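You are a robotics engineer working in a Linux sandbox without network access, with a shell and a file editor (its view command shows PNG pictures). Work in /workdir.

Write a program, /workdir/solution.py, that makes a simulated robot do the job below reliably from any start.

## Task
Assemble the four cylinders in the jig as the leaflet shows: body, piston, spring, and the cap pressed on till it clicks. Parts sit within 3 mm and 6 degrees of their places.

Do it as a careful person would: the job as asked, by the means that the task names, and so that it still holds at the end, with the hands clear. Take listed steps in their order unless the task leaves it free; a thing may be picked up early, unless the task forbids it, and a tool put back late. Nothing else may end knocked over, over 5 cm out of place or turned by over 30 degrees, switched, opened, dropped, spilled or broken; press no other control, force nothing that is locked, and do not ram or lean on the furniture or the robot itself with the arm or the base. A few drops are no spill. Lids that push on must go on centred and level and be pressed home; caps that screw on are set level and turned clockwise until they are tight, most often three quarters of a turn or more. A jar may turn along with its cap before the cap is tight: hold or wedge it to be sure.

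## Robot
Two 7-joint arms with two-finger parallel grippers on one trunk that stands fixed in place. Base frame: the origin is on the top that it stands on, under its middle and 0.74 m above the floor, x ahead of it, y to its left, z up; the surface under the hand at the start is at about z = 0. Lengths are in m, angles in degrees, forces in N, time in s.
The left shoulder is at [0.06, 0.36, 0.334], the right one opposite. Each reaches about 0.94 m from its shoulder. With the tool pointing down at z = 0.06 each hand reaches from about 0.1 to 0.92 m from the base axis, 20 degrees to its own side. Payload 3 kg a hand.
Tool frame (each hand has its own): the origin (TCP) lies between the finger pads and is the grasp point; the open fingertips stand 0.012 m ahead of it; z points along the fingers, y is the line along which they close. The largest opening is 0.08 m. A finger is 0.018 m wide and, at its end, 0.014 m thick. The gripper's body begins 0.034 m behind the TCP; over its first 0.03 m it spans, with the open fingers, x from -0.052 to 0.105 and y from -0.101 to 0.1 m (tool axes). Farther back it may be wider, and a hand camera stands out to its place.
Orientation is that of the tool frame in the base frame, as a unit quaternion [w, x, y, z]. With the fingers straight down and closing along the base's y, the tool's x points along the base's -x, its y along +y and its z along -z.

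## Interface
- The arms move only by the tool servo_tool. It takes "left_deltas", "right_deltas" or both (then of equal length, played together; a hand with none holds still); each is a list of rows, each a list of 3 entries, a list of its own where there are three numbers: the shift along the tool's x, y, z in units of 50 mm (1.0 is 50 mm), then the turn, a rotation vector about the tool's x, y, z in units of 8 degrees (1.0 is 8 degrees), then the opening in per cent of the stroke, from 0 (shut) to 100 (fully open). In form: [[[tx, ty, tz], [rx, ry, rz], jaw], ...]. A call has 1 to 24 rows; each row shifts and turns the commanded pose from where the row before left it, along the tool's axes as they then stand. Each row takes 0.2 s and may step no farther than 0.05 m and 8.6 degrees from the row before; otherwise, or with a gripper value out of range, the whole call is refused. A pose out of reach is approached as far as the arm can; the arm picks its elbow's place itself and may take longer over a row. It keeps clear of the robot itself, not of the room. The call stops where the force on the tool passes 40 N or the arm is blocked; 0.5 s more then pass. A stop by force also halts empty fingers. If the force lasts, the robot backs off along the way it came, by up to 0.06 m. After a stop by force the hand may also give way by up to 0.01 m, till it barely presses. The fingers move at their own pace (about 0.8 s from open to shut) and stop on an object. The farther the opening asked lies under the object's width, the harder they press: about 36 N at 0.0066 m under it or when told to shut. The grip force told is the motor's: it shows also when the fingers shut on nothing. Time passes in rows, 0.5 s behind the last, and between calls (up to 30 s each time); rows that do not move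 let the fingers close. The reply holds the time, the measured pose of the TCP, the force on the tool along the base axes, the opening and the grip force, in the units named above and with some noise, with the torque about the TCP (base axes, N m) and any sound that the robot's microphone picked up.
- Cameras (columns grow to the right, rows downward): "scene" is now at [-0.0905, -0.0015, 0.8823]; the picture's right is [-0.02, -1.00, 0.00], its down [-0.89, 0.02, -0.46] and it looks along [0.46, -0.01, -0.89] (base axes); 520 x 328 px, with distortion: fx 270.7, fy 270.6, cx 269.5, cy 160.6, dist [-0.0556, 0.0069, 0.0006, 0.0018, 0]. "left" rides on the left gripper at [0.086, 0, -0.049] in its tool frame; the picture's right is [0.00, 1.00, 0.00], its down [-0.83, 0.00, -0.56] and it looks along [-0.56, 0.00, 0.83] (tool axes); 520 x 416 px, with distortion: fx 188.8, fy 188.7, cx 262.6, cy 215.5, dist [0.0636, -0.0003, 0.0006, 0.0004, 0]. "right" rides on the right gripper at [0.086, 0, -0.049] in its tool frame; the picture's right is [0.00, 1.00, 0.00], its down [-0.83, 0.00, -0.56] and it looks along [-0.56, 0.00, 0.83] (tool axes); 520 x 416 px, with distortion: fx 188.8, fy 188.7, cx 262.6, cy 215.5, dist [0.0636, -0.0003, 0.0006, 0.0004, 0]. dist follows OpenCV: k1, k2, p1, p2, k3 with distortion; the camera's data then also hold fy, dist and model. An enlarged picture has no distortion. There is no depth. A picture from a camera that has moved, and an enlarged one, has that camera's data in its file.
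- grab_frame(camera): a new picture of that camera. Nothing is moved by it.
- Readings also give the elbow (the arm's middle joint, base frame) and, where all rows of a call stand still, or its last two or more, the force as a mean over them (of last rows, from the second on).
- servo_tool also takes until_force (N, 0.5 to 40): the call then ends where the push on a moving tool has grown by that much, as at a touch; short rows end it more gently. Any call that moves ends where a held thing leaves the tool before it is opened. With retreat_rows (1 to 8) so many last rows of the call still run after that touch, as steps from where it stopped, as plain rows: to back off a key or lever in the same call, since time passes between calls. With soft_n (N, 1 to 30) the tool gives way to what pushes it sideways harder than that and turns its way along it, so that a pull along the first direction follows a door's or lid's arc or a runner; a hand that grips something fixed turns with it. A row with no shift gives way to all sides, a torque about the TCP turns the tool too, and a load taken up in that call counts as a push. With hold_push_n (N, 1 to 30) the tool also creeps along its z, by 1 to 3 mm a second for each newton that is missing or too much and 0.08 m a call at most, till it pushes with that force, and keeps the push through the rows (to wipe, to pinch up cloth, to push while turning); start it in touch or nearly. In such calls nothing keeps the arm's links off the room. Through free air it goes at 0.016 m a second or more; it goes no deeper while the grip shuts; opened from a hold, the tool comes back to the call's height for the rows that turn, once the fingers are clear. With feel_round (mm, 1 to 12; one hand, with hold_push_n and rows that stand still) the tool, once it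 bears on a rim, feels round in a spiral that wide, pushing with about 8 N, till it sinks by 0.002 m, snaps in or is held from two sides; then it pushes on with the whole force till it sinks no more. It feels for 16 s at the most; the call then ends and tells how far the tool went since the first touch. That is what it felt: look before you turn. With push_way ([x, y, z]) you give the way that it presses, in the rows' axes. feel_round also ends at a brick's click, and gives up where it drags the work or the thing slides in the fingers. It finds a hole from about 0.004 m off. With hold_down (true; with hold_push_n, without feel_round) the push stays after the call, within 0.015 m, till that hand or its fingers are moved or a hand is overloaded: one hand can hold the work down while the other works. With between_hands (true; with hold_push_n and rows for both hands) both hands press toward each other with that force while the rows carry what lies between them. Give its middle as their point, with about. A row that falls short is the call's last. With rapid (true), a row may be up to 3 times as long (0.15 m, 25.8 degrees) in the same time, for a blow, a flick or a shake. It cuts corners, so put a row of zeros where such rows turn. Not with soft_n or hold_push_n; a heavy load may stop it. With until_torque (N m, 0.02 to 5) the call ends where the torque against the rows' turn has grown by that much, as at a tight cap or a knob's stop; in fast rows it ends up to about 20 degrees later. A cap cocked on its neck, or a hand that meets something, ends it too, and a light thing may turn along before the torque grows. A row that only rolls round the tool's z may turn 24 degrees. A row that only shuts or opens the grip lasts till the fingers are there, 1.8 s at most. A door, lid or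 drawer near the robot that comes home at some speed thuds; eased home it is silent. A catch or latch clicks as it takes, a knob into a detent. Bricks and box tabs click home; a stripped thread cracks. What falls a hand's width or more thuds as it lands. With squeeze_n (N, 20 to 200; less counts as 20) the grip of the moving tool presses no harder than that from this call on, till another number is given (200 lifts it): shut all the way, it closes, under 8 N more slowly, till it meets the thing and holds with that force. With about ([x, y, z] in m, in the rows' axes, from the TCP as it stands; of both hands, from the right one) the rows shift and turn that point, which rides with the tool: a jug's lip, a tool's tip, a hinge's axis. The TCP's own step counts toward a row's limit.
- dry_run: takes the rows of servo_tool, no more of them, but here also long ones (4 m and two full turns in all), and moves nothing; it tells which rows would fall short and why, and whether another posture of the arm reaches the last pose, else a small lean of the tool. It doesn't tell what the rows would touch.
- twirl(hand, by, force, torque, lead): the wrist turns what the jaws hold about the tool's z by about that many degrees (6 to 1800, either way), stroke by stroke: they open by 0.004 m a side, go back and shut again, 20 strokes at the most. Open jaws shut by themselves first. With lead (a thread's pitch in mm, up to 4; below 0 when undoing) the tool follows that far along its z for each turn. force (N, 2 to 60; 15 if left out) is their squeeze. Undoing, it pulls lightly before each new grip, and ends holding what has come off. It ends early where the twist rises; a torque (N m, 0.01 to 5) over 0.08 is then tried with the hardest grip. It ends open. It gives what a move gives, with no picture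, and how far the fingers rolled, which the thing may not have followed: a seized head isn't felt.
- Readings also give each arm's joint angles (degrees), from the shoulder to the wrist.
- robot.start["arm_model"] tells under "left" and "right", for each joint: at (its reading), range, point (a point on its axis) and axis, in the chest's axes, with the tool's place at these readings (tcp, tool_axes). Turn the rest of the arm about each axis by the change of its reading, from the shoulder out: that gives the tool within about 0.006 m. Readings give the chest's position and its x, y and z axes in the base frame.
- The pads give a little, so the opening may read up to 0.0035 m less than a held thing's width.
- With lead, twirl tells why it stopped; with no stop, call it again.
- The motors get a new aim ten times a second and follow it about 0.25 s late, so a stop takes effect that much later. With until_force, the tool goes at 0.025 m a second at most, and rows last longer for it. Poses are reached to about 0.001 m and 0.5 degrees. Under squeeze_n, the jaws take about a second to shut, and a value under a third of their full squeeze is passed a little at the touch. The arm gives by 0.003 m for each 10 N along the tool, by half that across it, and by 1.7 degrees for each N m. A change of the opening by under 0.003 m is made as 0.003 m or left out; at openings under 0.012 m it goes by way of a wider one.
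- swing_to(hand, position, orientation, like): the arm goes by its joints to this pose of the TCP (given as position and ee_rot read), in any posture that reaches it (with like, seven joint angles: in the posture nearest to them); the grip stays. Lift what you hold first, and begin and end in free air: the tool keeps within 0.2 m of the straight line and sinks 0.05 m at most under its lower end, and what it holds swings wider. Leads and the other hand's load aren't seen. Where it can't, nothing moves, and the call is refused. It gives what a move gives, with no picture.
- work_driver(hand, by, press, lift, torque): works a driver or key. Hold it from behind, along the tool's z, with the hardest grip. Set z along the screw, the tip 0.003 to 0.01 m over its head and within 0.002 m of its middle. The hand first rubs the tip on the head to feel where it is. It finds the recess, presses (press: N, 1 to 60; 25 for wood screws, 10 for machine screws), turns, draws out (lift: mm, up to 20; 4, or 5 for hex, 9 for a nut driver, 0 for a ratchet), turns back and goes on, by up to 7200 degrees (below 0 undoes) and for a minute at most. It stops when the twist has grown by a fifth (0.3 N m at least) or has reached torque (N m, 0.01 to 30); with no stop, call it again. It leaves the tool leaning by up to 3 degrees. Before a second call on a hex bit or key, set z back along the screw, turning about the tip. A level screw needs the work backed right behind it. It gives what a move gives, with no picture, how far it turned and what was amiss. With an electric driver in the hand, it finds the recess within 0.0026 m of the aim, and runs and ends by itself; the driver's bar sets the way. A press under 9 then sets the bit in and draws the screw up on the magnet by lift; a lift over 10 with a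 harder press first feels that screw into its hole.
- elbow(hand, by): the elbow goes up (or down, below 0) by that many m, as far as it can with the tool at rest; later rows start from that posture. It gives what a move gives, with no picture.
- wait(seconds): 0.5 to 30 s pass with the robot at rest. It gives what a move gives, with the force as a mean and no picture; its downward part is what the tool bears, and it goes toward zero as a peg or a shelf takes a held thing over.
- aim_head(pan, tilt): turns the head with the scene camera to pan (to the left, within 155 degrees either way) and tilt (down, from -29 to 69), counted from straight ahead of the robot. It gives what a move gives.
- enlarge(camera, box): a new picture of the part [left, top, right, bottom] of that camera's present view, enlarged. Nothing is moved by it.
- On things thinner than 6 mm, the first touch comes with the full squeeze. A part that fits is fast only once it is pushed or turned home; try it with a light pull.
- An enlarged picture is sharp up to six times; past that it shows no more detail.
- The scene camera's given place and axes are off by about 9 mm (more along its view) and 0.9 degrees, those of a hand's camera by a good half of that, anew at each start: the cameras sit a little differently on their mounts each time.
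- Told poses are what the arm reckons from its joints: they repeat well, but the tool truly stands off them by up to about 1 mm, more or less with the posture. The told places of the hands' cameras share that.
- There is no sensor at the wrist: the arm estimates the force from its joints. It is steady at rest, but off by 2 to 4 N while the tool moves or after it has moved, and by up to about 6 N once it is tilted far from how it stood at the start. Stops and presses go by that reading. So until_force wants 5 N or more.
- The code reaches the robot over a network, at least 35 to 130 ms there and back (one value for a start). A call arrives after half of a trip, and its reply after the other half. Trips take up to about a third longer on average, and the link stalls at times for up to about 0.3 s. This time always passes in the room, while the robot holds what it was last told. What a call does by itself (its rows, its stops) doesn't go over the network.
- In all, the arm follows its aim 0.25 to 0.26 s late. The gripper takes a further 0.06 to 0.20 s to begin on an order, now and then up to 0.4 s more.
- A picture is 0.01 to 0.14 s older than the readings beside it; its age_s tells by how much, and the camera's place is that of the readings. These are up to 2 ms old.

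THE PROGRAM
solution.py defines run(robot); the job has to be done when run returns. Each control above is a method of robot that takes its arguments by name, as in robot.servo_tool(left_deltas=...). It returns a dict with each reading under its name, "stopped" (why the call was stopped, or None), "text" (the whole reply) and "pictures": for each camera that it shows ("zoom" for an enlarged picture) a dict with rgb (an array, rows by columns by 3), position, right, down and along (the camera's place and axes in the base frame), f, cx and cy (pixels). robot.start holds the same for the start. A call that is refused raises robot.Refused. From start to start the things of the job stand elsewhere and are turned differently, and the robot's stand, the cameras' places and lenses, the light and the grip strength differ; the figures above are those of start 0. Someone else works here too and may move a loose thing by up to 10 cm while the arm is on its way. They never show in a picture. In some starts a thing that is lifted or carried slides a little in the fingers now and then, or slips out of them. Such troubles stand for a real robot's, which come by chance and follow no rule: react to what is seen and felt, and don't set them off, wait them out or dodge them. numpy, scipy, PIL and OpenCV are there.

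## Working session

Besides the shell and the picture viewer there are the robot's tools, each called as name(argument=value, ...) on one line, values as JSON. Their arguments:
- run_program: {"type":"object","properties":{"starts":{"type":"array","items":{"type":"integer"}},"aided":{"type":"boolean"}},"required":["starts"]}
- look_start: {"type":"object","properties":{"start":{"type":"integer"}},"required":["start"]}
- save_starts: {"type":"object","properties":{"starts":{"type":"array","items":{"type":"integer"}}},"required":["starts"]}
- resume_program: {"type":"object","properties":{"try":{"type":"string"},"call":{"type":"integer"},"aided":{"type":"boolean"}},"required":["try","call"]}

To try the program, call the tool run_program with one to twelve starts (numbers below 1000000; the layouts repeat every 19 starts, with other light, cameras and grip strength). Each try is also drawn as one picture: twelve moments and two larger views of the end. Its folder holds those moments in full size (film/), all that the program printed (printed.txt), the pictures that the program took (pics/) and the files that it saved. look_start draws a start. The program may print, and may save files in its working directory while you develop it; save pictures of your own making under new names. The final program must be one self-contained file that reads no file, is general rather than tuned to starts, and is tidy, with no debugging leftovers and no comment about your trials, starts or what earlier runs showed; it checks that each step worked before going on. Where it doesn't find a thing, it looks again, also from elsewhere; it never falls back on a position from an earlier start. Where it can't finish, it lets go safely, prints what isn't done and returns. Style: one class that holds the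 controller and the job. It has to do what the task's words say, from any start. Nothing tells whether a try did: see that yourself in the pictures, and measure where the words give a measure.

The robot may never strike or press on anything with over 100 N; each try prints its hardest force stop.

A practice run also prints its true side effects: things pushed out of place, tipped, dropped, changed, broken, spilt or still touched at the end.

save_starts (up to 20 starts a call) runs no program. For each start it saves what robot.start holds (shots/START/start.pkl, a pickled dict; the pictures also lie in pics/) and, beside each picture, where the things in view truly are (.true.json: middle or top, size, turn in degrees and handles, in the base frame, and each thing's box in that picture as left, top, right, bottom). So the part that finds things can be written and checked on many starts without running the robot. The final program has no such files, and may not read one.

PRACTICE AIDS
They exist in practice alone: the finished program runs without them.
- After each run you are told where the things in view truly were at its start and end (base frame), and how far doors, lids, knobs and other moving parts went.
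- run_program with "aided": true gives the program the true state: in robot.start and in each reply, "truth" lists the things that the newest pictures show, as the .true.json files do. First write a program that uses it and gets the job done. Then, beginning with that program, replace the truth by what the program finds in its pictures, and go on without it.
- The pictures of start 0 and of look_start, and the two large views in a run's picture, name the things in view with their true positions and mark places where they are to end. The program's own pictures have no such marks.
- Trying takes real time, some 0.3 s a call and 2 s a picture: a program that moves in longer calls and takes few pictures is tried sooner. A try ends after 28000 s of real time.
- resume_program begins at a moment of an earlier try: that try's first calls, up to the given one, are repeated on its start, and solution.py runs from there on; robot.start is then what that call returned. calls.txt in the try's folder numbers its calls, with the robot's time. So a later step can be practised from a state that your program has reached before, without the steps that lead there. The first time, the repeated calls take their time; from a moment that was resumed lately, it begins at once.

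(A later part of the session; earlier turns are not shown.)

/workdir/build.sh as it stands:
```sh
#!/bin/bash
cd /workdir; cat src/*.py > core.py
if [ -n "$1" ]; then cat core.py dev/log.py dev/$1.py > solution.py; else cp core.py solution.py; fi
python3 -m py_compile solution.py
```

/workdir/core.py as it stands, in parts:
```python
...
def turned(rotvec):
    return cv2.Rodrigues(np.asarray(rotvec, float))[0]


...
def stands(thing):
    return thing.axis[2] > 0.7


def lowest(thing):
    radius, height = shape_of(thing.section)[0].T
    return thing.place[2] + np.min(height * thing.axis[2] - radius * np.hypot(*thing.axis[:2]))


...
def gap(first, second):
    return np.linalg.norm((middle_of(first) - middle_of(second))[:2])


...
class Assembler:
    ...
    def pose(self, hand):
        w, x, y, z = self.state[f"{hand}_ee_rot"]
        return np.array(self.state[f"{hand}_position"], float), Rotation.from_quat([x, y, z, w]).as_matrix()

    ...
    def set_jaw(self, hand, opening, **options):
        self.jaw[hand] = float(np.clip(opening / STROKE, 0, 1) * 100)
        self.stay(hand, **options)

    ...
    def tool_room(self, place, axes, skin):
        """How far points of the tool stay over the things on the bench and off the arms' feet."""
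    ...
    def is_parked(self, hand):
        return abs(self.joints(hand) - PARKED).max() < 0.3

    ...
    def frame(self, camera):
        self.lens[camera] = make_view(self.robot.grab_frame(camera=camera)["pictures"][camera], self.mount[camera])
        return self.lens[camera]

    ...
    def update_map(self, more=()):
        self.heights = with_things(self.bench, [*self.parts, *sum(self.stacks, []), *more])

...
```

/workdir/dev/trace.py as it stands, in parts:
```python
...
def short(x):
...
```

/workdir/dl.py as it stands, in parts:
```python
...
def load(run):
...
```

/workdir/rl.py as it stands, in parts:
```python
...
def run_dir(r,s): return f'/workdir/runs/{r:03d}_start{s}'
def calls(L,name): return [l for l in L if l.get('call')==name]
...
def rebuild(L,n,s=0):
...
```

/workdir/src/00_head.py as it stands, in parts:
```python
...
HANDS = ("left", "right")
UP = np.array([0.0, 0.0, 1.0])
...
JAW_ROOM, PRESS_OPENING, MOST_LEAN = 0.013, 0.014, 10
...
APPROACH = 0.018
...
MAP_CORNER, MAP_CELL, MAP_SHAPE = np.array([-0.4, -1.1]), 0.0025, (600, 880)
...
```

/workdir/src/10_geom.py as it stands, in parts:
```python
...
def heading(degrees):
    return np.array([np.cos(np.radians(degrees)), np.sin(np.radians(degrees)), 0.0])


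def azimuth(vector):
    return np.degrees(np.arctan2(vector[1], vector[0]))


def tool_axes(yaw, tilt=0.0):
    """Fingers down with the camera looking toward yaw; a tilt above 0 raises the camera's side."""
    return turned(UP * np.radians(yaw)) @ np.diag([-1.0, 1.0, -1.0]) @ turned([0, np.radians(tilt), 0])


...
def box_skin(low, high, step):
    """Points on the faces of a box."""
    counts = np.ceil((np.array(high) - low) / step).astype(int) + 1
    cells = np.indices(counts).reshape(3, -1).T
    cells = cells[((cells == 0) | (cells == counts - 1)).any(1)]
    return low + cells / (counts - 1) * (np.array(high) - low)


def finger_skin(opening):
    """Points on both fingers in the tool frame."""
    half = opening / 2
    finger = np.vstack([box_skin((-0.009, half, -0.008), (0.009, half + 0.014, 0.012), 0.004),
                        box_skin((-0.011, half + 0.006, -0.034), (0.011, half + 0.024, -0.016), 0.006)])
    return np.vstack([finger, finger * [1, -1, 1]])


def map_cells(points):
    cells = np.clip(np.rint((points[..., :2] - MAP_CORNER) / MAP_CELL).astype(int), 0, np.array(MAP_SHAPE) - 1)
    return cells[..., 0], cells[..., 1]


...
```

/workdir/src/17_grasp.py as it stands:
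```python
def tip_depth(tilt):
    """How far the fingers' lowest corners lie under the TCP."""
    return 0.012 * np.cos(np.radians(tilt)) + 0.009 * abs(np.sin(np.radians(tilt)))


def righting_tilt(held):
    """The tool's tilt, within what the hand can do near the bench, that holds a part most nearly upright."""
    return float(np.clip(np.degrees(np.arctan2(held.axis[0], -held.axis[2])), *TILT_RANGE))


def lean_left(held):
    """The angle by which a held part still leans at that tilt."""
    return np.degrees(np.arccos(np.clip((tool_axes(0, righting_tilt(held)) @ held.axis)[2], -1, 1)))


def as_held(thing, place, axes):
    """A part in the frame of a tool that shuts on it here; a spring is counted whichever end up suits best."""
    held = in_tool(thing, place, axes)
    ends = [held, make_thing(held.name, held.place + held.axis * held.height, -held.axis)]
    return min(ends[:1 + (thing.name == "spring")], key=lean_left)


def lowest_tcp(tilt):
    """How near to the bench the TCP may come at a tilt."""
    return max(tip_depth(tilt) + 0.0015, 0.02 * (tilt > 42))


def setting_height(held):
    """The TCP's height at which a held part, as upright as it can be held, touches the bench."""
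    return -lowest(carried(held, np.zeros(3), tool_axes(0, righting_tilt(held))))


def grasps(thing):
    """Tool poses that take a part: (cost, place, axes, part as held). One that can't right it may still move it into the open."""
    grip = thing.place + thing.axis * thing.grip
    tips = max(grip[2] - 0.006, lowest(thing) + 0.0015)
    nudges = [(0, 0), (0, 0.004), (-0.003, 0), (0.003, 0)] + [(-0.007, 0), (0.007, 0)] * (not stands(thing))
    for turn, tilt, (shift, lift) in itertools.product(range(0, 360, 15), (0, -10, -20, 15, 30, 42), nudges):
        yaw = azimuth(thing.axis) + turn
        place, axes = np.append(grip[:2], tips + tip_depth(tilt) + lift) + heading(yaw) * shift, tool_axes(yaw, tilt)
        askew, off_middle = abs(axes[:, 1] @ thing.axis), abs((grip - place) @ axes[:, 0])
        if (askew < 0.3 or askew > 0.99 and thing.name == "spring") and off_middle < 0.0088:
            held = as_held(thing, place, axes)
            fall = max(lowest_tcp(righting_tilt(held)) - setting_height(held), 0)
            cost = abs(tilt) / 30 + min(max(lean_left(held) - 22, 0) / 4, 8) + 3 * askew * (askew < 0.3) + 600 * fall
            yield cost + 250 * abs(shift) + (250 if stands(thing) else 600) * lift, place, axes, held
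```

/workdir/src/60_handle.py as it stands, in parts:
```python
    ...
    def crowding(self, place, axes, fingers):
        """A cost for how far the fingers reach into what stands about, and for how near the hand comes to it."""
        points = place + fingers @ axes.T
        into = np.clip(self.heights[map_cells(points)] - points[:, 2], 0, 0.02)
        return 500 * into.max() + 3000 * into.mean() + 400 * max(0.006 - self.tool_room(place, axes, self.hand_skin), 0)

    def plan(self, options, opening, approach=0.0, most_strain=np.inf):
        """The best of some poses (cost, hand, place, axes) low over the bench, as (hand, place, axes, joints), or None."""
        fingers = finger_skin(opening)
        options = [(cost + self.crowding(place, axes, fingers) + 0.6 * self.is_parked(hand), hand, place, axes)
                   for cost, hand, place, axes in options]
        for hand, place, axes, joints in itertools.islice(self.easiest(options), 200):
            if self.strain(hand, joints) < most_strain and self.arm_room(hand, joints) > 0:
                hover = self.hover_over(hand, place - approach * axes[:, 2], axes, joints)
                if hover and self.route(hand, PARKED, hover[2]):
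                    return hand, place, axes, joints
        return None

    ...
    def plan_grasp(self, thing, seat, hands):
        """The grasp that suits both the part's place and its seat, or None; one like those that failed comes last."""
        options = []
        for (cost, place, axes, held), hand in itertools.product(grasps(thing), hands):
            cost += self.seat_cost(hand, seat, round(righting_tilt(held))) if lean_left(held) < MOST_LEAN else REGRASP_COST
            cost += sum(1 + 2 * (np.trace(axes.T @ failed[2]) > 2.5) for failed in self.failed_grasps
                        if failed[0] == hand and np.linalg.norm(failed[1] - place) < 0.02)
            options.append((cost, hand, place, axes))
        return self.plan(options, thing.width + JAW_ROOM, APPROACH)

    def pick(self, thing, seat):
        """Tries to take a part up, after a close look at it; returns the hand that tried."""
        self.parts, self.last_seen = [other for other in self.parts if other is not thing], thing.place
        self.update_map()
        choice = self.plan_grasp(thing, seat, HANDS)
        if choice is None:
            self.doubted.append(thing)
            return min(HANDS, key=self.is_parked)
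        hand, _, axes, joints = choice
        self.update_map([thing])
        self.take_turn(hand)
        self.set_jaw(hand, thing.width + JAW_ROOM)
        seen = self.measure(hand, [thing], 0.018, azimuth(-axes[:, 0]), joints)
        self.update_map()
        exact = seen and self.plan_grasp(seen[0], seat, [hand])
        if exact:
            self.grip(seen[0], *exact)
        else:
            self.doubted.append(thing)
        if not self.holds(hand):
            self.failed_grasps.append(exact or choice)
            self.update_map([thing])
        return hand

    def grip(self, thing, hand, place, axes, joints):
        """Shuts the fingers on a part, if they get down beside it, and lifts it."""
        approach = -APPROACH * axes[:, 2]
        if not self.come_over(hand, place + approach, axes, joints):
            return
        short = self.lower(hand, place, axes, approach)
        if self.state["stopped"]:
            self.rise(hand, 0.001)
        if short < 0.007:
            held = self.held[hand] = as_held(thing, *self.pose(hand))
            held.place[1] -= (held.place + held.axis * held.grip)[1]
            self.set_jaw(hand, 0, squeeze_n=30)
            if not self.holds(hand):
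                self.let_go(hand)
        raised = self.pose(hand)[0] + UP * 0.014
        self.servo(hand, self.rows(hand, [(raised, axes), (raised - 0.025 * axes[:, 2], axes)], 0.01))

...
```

View /workdir/v/a.png

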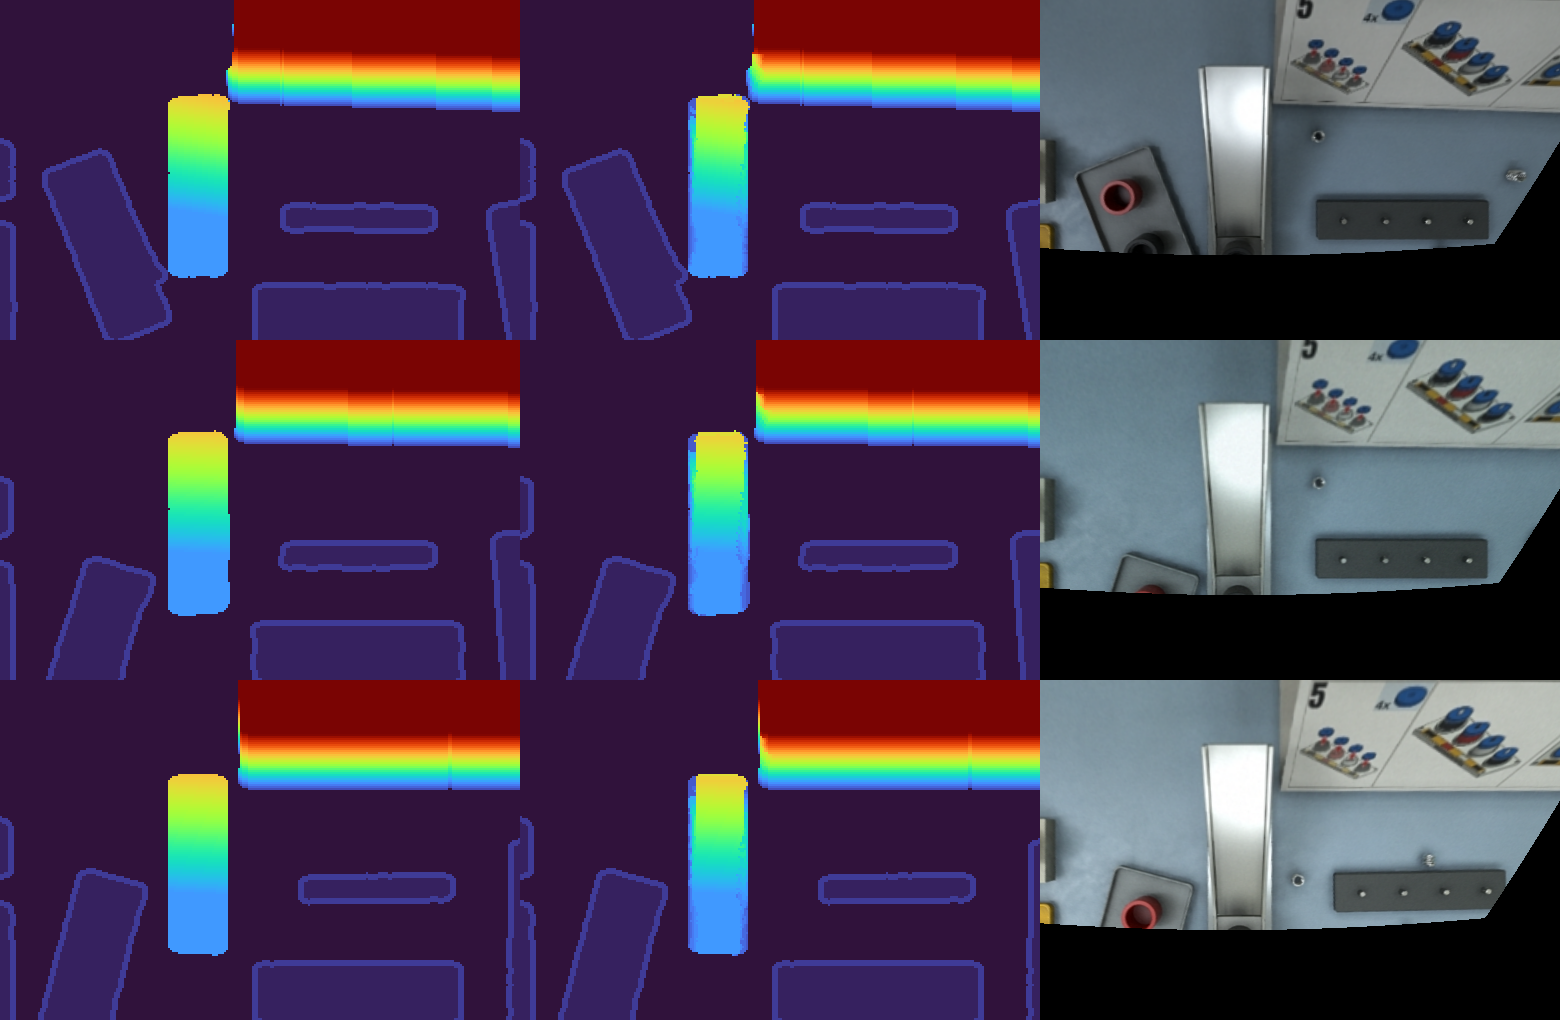

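```bash
cd /workdir && python3 - <<'E'
def sub(f,a,b):
    s=open(f).read(); assert s.count(a)==1,(f,a,s.count(a)); open(f,'w').write(s.replace(a,b))
s=open('src/17_grasp.py').read()
s=s[:s.index('def grasps(')]+'''def opening_for(thing, place, axes):
    """The opening at which the fingers clear a part with the tool at this pose."""
    return round(thing.width + JAW_ROOM + 2 * abs((thing.place + thing.axis * thing.grip - place) @ axes[:, 1]), 3)


def grasps(thing):
    """Tool poses that take a part: (cost, place, axes, part as held).

    One that can't right it may still move it into the open. From beside a wall, one finger sweeps a spring to the middle.
    """
    grip = thing.place + thing.axis * thing.grip
    tips = max(grip[2] - 0.006, lowest(thing) + 0.0015)
    nudges = [(0, 0, 0), (0, 0, 0.004), (-0.003, 0, 0), (0.003, 0, 0)] + [(-0.007, 0, 0), (0.007, 0, 0)] * (not stands(thing))
    nudges += [(0, aside, 0) for aside in (-0.026, -0.014, 0.014, 0.026) if thing.name == "spring"]
    for turn, tilt, (shift, aside, lift) in itertools.product(range(0, 360, 15), (0, -10, -20, 15, 30, 42), nudges):
        yaw = azimuth(thing.axis) + turn
        place, axes = np.append(grip[:2], tips + tip_depth(tilt) + lift) + heading(yaw) * shift, tool_axes(yaw, tilt)
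        askew, off_middle = abs(axes[:, 1] @ thing.axis), abs((grip - place) @ axes[:, 0])
        if (askew < 0.3 or askew > 0.99 and thing.name == "spring") and off_middle < 0.0088:
            held = as_held(thing, place, axes)
            fall = max(lowest_tcp(righting_tilt(held)) - setting_height(held), 0)
            cost = abs(tilt) / 30 + min(max(lean_left(held) - 22, 0) / 4, 8) + 3 * askew * (askew < 0.3) + 600 * fall
            cost += 250 * abs(shift) + (250 if stands(thing) else 600) * lift + 20 * np.sqrt(abs(aside))
            yield cost, place + axes[:, 1] * aside, axes, held
'''
open('src/17_grasp.py','w').write(s)
sub('src/10_geom.py','''def finger_skin(opening):
    """Points on both fingers in the tool frame."""
    half = opening / 2
    finger = np.vstack([box_skin((-0.009, half, -0.008), (0.009, half + 0.014, 0.012), 0.004),
                        box_skin((-0.011, half + 0.006, -0.034), (0.011, half + 0.024, -0.016), 0.006)])
''','''@functools.lru_cache(32)
def finger_skin(opening, widest=0.0):
    """Points on both fingers in the tool frame, or on the room that they take on their way in from a wider opening."""
    inner, outer = opening / 2, max(opening, widest) / 2
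    finger = np.vstack([box_skin((-0.009, inner, -0.008), (0.009, outer + 0.014, 0.012), 0.004),
                        box_skin((-0.011, inner + 0.006, -0.034), (0.011, outer + 0.024, -0.016), 0.006)])
''')
sub('src/60_handle.py','''    def plan(self, options, opening, approach=0.0, most_strain=np.inf):
        """The best of some poses (cost, hand, place, axes) low over the bench, as (hand, place, axes, joints), or None."""
        fingers = finger_skin(opening)
        options = [(cost + self.crowding(place, axes, fingers) + 0.6 * self.is_parked(hand), hand, place, axes)
                   for cost, hand, place, axes in options]
''','''    def plan(self, options, opening, taken=None, most_strain=np.inf):
        """The best of some poses (cost, hand, place, axes) low over the bench, as (hand, place, axes, joints), or None."""
        def fingers(place, axes):
            return finger_skin(opening, opening_for(taken, place, axes) if taken else 0.0)

        approach = APPROACH if taken else 0.0
        options = [(cost + self.crowding(place, axes, fingers(place, axes)) + 0.6 * self.is_parked(hand), hand, place, axes)
                   for cost, hand, place, axes in options]
''')
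sub('src/60_handle.py','return self.plan(options, thing.width + JAW_ROOM, APPROACH)','return self.plan(options, thing.width + JAW_ROOM, taken=thing)')
sub('src/60_handle.py','''        self.set_jaw(hand, thing.width + JAW_ROOM)
        seen =''','''        seen =''')
sub('src/60_handle.py','''        approach = -APPROACH * axes[:, 2]
''','''        approach = -APPROACH * axes[:, 2]
        self.set_jaw(hand, opening_for(thing, place, axes))
''')
E
./build.sh trace; cat > t61.py <<'E'
from rl import *
def lateral(a,p,R):
    P=p+a.hand_skin@R.T; best=0.05
    for z in np.arange(0.01,0.16,0.005):
        D=ndimage.distance_transform_edt(a.bench[330:420]<z+0.0025)*MAP_CELL-ndimage.distance_transform_edt(a.bench[330:420]>=z+0.0025)*MAP_CELL
        Q=P[abs(P[:,2]-z)<=0.0025]; i,j=map_cells(Q); k=(i>=330)&(i<420)
        if k.any(): best=min(best,D[i[k]-330,j[k]].min())
    return best
for r,s in ((23,6),(23,4),(22,15)):
    L=load(run_dir(r,s))
    for c in [c for c in calls(L,'pick') if c['args'][0].name=='spring' and c['args'][0].place[0]>0.43 and c['args'][0].place[1]>0.1][:1]:
        a=rebuild(L,c['n0'],s); th,seat=c['args']; a.parts=[t for t in a.parts if gap(t,th)>0.005]; a.update_map(); print(s,short(th))
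        for k in range(4):
            t=time.time(); ch=a.plan_grasp(th,seat,HANDS); h,p,R,q=ch
            print('  ',short(list(ch)),'open',opening_for(th,p,R),'room %.3f lateral %.3f'%(a.tool_room(p,R,a.hand_skin),lateral(a,p,R)),'%.1fs'%(time.time()-t)); a.failed_grasps.append(ch)
E
python3 t61.py
```

```text
6 <spring [515.8, 183.9, 0.0] ax[0.0, 0.0, 1.0]>
   [right, [515.8, 183.9, 20.4], R(yaw -150 tilt 30), q[67, 52, -18, 104, -7, -2, -144]] open 0.027 room -0.021 lateral -0.020 1.7s
   [left, [515.8, 183.9, 20.4], R(yaw -150 tilt 30), q[9, 29, 12, 134, -97, 28, -39]] open 0.027 room -0.021 lateral -0.020 1.2s
   [right, [515.8, 183.9, 19.9], R(yaw 30 tilt -20), q[54, 50, -5, 99, -17, 13, 37]] open 0.027 room -0.025 lateral -0.025 1.0s
   [left, [515.8, 183.9, 19.9], R(yaw 30 tilt -20), q[63, 35, -32, 143, 11, -2, 56]] open 0.027 room -0.025 lateral -0.025 1.0s
4 <spring [505.4, 133.5, 0.0] ax[0.0, 0.0, 1.0]>
   [left, [503.3, 131.4, 16.4], R(yaw -135 tilt 42), q[38, 32, -2, 129, -77, 41, -29]] open 0.027 room -0.006 lateral 0.003 1.7s
   [right, [505.4, 133.5, 20.4], R(yaw -150 tilt 30), q[67, 48, -16, 114, 15, -8, -166]] open 0.027 room -0.012 lateral -0.013 1.0s
   [left, [503.3, 131.4, 16.4], R(yaw -135 tilt 42), q[38, 32, -2, 129, -77, 41, -29]] open 0.027 room -0.006 lateral 0.003 1.0s
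   [right, [505.4, 133.5, 20.4], R(yaw -150 tilt 30), q[67, 48, -16, 114, 15, -8, -166]] open 0.027 room -0.012 lateral -0.013 1.0s
15 <spring [435.9, 208.7, 0.0] ax[0.0, 0.0, 1.0]>
   [right, [435.9, 208.7, 15.9], R(yaw 75 tilt -20), q[52, 47, 6, 106, 16, 8, -35]] open 0.027 room 0.013 lateral 0.016 1.7s
   [left, [435.9, 208.7, 15.4], R(yaw -90 tilt 15), q[25, 23, -3, 146, -37, 21, -32]] open 0.027 room 0.018 lateral 0.022 1.0s
   [right, [435.9, 208.7, 15.4], R(yaw -105 tilt 15), q[37, 49, 18, 103, -24, 17, -185]] open 0.027 room 0.011 lateral 0.022 1.0s
   [left, [435.9, 208.7, 15.9], R(yaw 75 tilt -20), q[82, 35, -44, 148, 22, 15, 95]] open 0.027 room 0.013 lateral 0.016 1.1s
```

```bash
cd /workdir && cat > t62.py <<'E'
from rl import *
L=load(run_dir(23,6)); a=rebuild(L,305,6)
# signed distance volume of the bench with the chute trimmed by 8 mm
B=a.bench.copy(); i0,j0=map_cells(np.array([0.33,0.0,0])); B=B[i0:i0+140,j0:j0+150]
ch=ndimage.label(B>0.035)[0]; C=(B>0.035)&(np.arange(140)[:,None]*MAP_CELL+0.33<0.555)
T=np.where(C&~ndimage.binary_erosion(np.pad(C,((5,5),(0,0)),'edge'),np.ones((1,7)))[5:-5],0.004,B); T=np.where(C,T/1.12,T)
def sdf(B):
    V=np.arange(100)[None,None,:]*MAP_CELL<B[...,None]; V[...,0]=True
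    return (ndimage.distance_transform_edt(~V)-ndimage.distance_transform_edt(V))*MAP_CELL
S=sdf(T); S0=sdf(B)
def room(p,R,S):
    P=p+a.hand_skin@R.T; return ndimage.map_coordinates(S,((P-[0.33,0,0])/MAP_CELL).T,order=1,mode='nearest').min()
g=np.array([0.515,0.184,0]); O=[]
for yaw,tilt,aside,lift,roll in itertools.product(range(-180,180,5),(0,-10,-20,15,30,42),(0,-.014,.014,-.026,.026),(0,0.004,0.008),(0,-8,8)):
    if not(10<=yaw%180<=50 or yaw%180>=175 or yaw%180<10): continue
    R=tool_axes(yaw,tilt)@turned([np.radians(roll),0,0]); p=g+UP*(0.0015+tip_depth(tilt)+lift+abs(np.sin(np.radians(roll)))*(0.02+abs(aside)))+R[:,1]*aside*[1,1,0]
    O.append((round(room(p,R,S)*1e3,1),round(room(p,R,S0)*1e3,1),yaw,tilt,aside,lift,roll))
O.sort(reverse=True)
for name,f in (('plain',lambda o:o[4]==0 and o[6]==0 and o[5]<0.005),('aside',lambda o:o[6]==0 and o[5]==0),('aside+lift',lambda o:o[6]==0 and o[5]<0.005),('aside15',lambda o:o[6]==0 and o[5]<0.005 and o[2]%15==0),('lift8',lambda o:o[6]==0),('roll',lambda o:o[4]==0),('all',lambda o:1)):
    print(name,[o for o in O if f(o)][:4])
for yaw,tilt,z in ((-150,30,0.0325),(30,-20,0.0372)):
    R=tool_axes(yaw,tilt); print('contact',room(np.array([0.5075,0.181,z]) if tilt>0 else np.array([0.5103,0.181,z]),R,S),room(np.array([0.5075,0.181,z]) if tilt>0 else np.array([0.5103,0.181,z]),R,S0))
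E
python3 t62.py
```

```text
plain [(np.float64(-3.2), np.float64(-8.2), -145, 42, 0, 0.004, 0), (np.float64(-4.5), np.float64(-10.2), -145, 42, 0, 0, 0), (np.float64(-4.7), np.float64(-9.8), -145, 30, 0, 0.004, 0), (np.float64(-5.3), np.float64(-5.3), -140, 42, 0, 0.004, 0)]
aside [(np.float64(2.2), np.float64(-7.7), -155, 42, 0.026, 0, 0), (np.float64(1.3), np.float64(-1.8), -130, 42, -0.026, 0, 0), (np.float64(1.1), np.float64(-8.2), -135, 42, -0.026, 0, 0), (np.float64(0.7), np.float64(-7.9), -135, 30, -0.026, 0, 0)]
aside+lift [(np.float64(3.4), np.float64(-0.4), -130, 42, -0.026, 0.004, 0), (np.float64(2.2), np.float64(-7.7), -155, 42, 0.026, 0.004, 0), (np.float64(2.2), np.float64(-7.7), -155, 42, 0.026, 0, 0), (np.float64(1.8), np.float64(-6.6), -135, 42, -0.026, 0.004, 0)]
aside15 [(np.float64(1.8), np.float64(-6.6), -135, 42, -0.026, 0.004, 0), (np.float64(1.1), np.float64(-8.2), -135, 42, -0.026, 0, 0), (np.float64(0.7), np.float64(-6.1), -135, 30, -0.026, 0.004, 0), (np.float64(0.7), np.float64(-7.9), -135, 30, -0.026, 0, 0)]
lift8 [(np.float64(5.3), np.float64(-4.4), -135, 42, -0.026, 0.008, 0), (np.float64(4.8), np.float64(-5.2), -140, 42, -0.014, 0.008, 0), (np.float64(4.1), np.float64(4.1), -130, 42, -0.026, 0.008, 0), (np.float64(3.4), np.float64(-0.4), -130, 42, -0.026, 0.004, 0)]
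roll [(np.float64(4.4), np.float64(-3.0), -155, 42, 0, 0.008, 8), (np.float64(2.3), np.float64(-7.2), -160, 30, 0, 0.008, 8), (np.float64(2.1), np.float64(-5.0), -155, 42, 0, 0.004, 8), (np.float64(1.3), np.float64(-4.5), -155, 30, 0, 0.008, 8)]
all [(np.float64(11.2), np.float64(4.2), -150, 42, -0.026, 0.008, 8), (np.float64(9.8), np.float64(9.4), -145, 42, -0.026, 0.008, 8), (np.float64(8.2), np.float64(6.4), -145, 42, -0.026, 0.004, 8), (np.float64(8.2), np.float64(0.7), -150, 42, -0.026, 0.004, 8)]
contact 0.007816054770923531 -0.0020315905316764544
contact 0.0058291308552316816 -0.004176993367040502
```

```bash
cd /workdir && python3 - <<'E'
s=open('t62.py').read()
s=s.replace("; T=np.where(C,T/1.12,T)","")
s=s[:s.index("g=np.array")]+'''g=np.array([0.515,0.184,0]); O=[]
for yaw,tilt,aside,(back,lift),roll in itertools.product(range(-180,180,5),(-20,30,42),(0,-.014,.014,-.026,.026),((0,0),(0,0.004),(0.003,0),(0.007,0),(0.004,0.004),(0.009,0)),(0,-8,8)):
    if not(10<=yaw%180<=70 or yaw%180>=175 or yaw%180<10): continue
    R=tool_axes(yaw,tilt)@turned([np.radians(roll),0,0]); p=g+UP*(0.0015+tip_depth(tilt)+lift+abs(np.sin(np.radians(roll)))*(0.02+abs(aside)))+R[:,1]*aside*[1,1,0]+heading(yaw)*back*np.sign(tilt)
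    O.append((round(float(room(p,R,S))*1e3,1),round(float(room(p,R,S0))*1e3,1),round(float(a.tool_room(p,R,a.hand_skin))*1e3),yaw,tilt,aside,back,lift,roll))
O.sort(reverse=True)
for name,f in (('plain',lambda o:o[5]==0 and o[8]==0),('aside',lambda o:o[8]==0),('aside15',lambda o:o[8]==0 and o[3]%15==0),('roll',lambda o:o[5]==0),('all',lambda o:1)):
    print(name,*[o for o in O if f(o)][:5],sep='\\n   ')
print('by map room',*sorted([o for o in O if o[8]==0],key=lambda o:-o[2])[:6],sep='\\n   ')
'''+s[s.index("for yaw,tilt,z in"):]
open('t62.py','w').write(s)
E
python3 t62.py
```

```text
plain
   (1.7, -2.6, -6, -140, 42, 0, 0.009, 0, 0)
   (-0.0, -3.2, -6, -140, 42, 0, 0.007, 0, 0)
   (-2.6, -2.6, -8, -140, 42, 0, 0.004, 0.004, 0)
   (-3.3, -6.3, -10, -145, 42, 0, 0.009, 0, 0)
   (-3.7, -4.9, -12, -140, 42, 0, 0.003, 0, 0)
aside
   (6.1, -3.9, -20, -155, 42, 0.026, 0.009, 0, 0)
   (5.8, 3.7, 5, -130, 42, -0.026, 0.004, 0.004, 0)
   (5.3, -4.7, -20, -155, 42, 0.026, 0.007, 0, 0)
   (4.1, 2.2, 1, -135, 42, -0.014, 0.009, 0, 0)
   (4.0, -6.0, -19, -155, 42, 0.026, 0.004, 0.004, 0)
aside15
   (4.1, 2.2, 1, -135, 42, -0.014, 0.009, 0, 0)
   (2.8, 0.9, 1, -135, 42, -0.014, 0.007, 0, 0)
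   (2.6, 1.7, -2, -135, 42, -0.014, 0.004, 0.004, 0)
   (2.4, 2.4, -8, -150, 42, 0.026, 0.009, 0, 0)
   (1.3, -5.2, -8, -135, 42, -0.026, 0.009, 0, 0)
roll
   (3.1, 3.1, -1, -150, 42, 0, 0.009, 0, 8)
   (2.7, 2.3, -7, -150, 42, 0, 0.007, 0, 8)
   (2.4, 2.4, -4, -150, 42, 0, 0.004, 0.004, 8)
   (1.7, -1.0, -1, -130, 42, 0, 0.009, 0, -8)
   (1.7, -2.6, -6, -140, 42, 0, 0.009, 0, 0)
all
   (9.9, 7.1, 11, -120, 42, -0.026, 0.004, 0.004, -8)
   (9.4, 6.3, 7, -120, 42, -0.026, 0.007, 0, -8)
   (8.8, 7.7, 12, -120, 42, -0.026, 0.009, 0, -8)
   (8.4, 2.5, 4, -160, 42, 0.026, 0.009, 0, 8)
   (8.0, 4.8, 6, -120, 42, -0.026, 0, 0.004, -8)
by map room
   (3.7, 2.3, 7, -130, 42, -0.026, 0.007, 0, 0)
   (5.8, 3.7, 5, -130, 42, -0.026, 0.004, 0.004, 0)
   (3.2, 3.2, 2, -130, 42, -0.026, 0.009, 0, 0)
   (4.1, 2.2, 1, -135, 42, -0.014, 0.009, 0, 0)
   (3.4, 0.9, 1, -130, 42, -0.026, 0.003, 0, 0)
   (2.8, 0.9, 1, -135, 42, -0.014, 0.007, 0, 0)
contact 0.00269262804898936 -0.0020315905316764544
contact -0.0027385206151250402 -0.004176993367040502
```

```bash
cd /workdir && python3 - <<'E'
def sub(f,a,b):
    s=open(f).read(); assert s.count(a)==1,(f,a,s.count(a)); open(f,'w').write(s.replace(a,b))
sub('src/17_grasp.py','''    nudges += [(0, aside, 0) for aside in (-0.026, -0.014, 0.014, 0.026) if thing.name == "spring"]
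    for turn, tilt, (shift, aside, lift) in itertools.product(range(0, 360, 15), (0, -10, -20, 15, 30, 42), nudges):
''','''    sweeps = [(0.007, aside, 0) for aside in (-0.026, -0.014, 0, 0.014, 0.026) if thing.name == "spring"]
    for turn, tilt, (shift, aside, lift) in [*itertools.product(range(0, 360, 15), (0, -10, -20, 15, 30, 42), nudges),
                                             *itertools.product(range(0, 360, 5), [42], sweeps)]:
''')
sub('src/17_grasp.py','''        if (askew < 0.3 or askew > 0.99 and thing.name == "spring") and off_middle < 0.0088:''','''        if (askew < 0.3 or thing.name == "spring") and off_middle < 0.0088:''')
sub('src/17_grasp.py','''3 * askew * (askew < 0.3) + 600 * fall''','''3 * askew * (askew < 0.99) + 600 * fall''')
sub('src/17_grasp.py','''One that can't right it may still move it into the open. From beside a wall, one finger sweeps a spring to the middle.''','''One that can't right it may still move it into the open. Out of a corner, one finger sweeps a spring to the middle.''')
sub('src/60_handle.py','''            cost += sum(1 + 2 * (np.trace(axes.T @ failed[2]) > 2.5) for failed in self.failed_grasps
                        if failed[0] == hand and np.linalg.norm(failed[1] - place) < 0.02)
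''','''            for failed_hand, failed_place, failed_axes, _ in self.failed_grasps:
                apart, twisted = np.linalg.norm(place - failed_place), 3 - np.trace(axes.T @ failed_axes)
                cost += (failed_hand == hand and apart < 0.035) + 4 * np.exp(-(apart / 0.012) ** 2 - twisted / 0.1)
''')
E
./build.sh trace; python3 t61.py
```

```text
6 <spring [515.8, 183.9, 0.0] ax[0.0, 0.0, 1.0]>
   [right, [500.9, 188.9, 16.4], R(yaw -135 tilt 42), q[60, 55, -8, 108, 5, -24, -173]] open 0.055 room 0.001 lateral 0.004 1.7s
   [left, [510.4, 179.4, 16.4], R(yaw -140 tilt 42), q[61, 35, -32, 134, -81, 23, -27]] open 0.027 room -0.006 lateral -0.005 1.0s
   [right, [500.9, 188.9, 16.4], R(yaw -135 tilt 42), q[60, 55, -8, 108, 5, -24, -173]] open 0.055 room 0.001 lateral 0.004 1.0s
   [left, [515.8, 183.9, 19.9], R(yaw 30 tilt -20), q[63, 35, -32, 143, 11, -2, 56]] open 0.027 room -0.025 lateral -0.025 1.0s
4 <spring [505.4, 133.5, 0.0] ax[0.0, 0.0, 1.0]>
   [left, [500.0, 129.0, 16.4], R(yaw -140 tilt 42), q[46, 32, -11, 131, -80, 36, -29]] open 0.027 room 0.001 lateral 0.004 1.7s
   [left, [490.2, 137.1, 16.4], R(yaw -130 tilt 42), q[47, 32, -10, 131, -69, 40, -29]] open 0.055 room 0.007 lateral 0.007 0.9s
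   [right, [505.4, 133.5, 20.4], R(yaw -150 tilt 30), q[67, 48, -16, 114, 15, -8, -166]] open 0.027 room -0.012 lateral -0.013 1.0s
   [right, [505.4, 133.5, 19.9], R(yaw 30 tilt -20), q[54, 45, -7, 111, -14, 6, 33]] open 0.027 room -0.017 lateral -0.018 1.0s
15 <spring [435.9, 208.7, 0.0] ax[0.0, 0.0, 1.0]>
   [right, [435.9, 208.7, 15.9], R(yaw 75 tilt -20), q[52, 47, 6, 106, 16, 8, -35]] open 0.027 room 0.013 lateral 0.016 1.7s
   [left, [435.9, 208.7, 15.4], R(yaw -90 tilt 15), q[25, 23, -3, 146, -37, 21, -32]] open 0.027 room 0.018 lateral 0.022 1.0s
   [right, [435.9, 208.7, 18.9], R(yaw 90 tilt -10), q[54, 47, 3, 100, 9, 25, -42]] open 0.027 room 0.007 lateral 0.014 1.0s
   [left, [435.1, 205.8, 16.4], R(yaw -105 tilt 42), q[39, 27, -5, 138, -56, 47, -20]] open 0.027 room 0.006 lateral 0.030 1.0s
```

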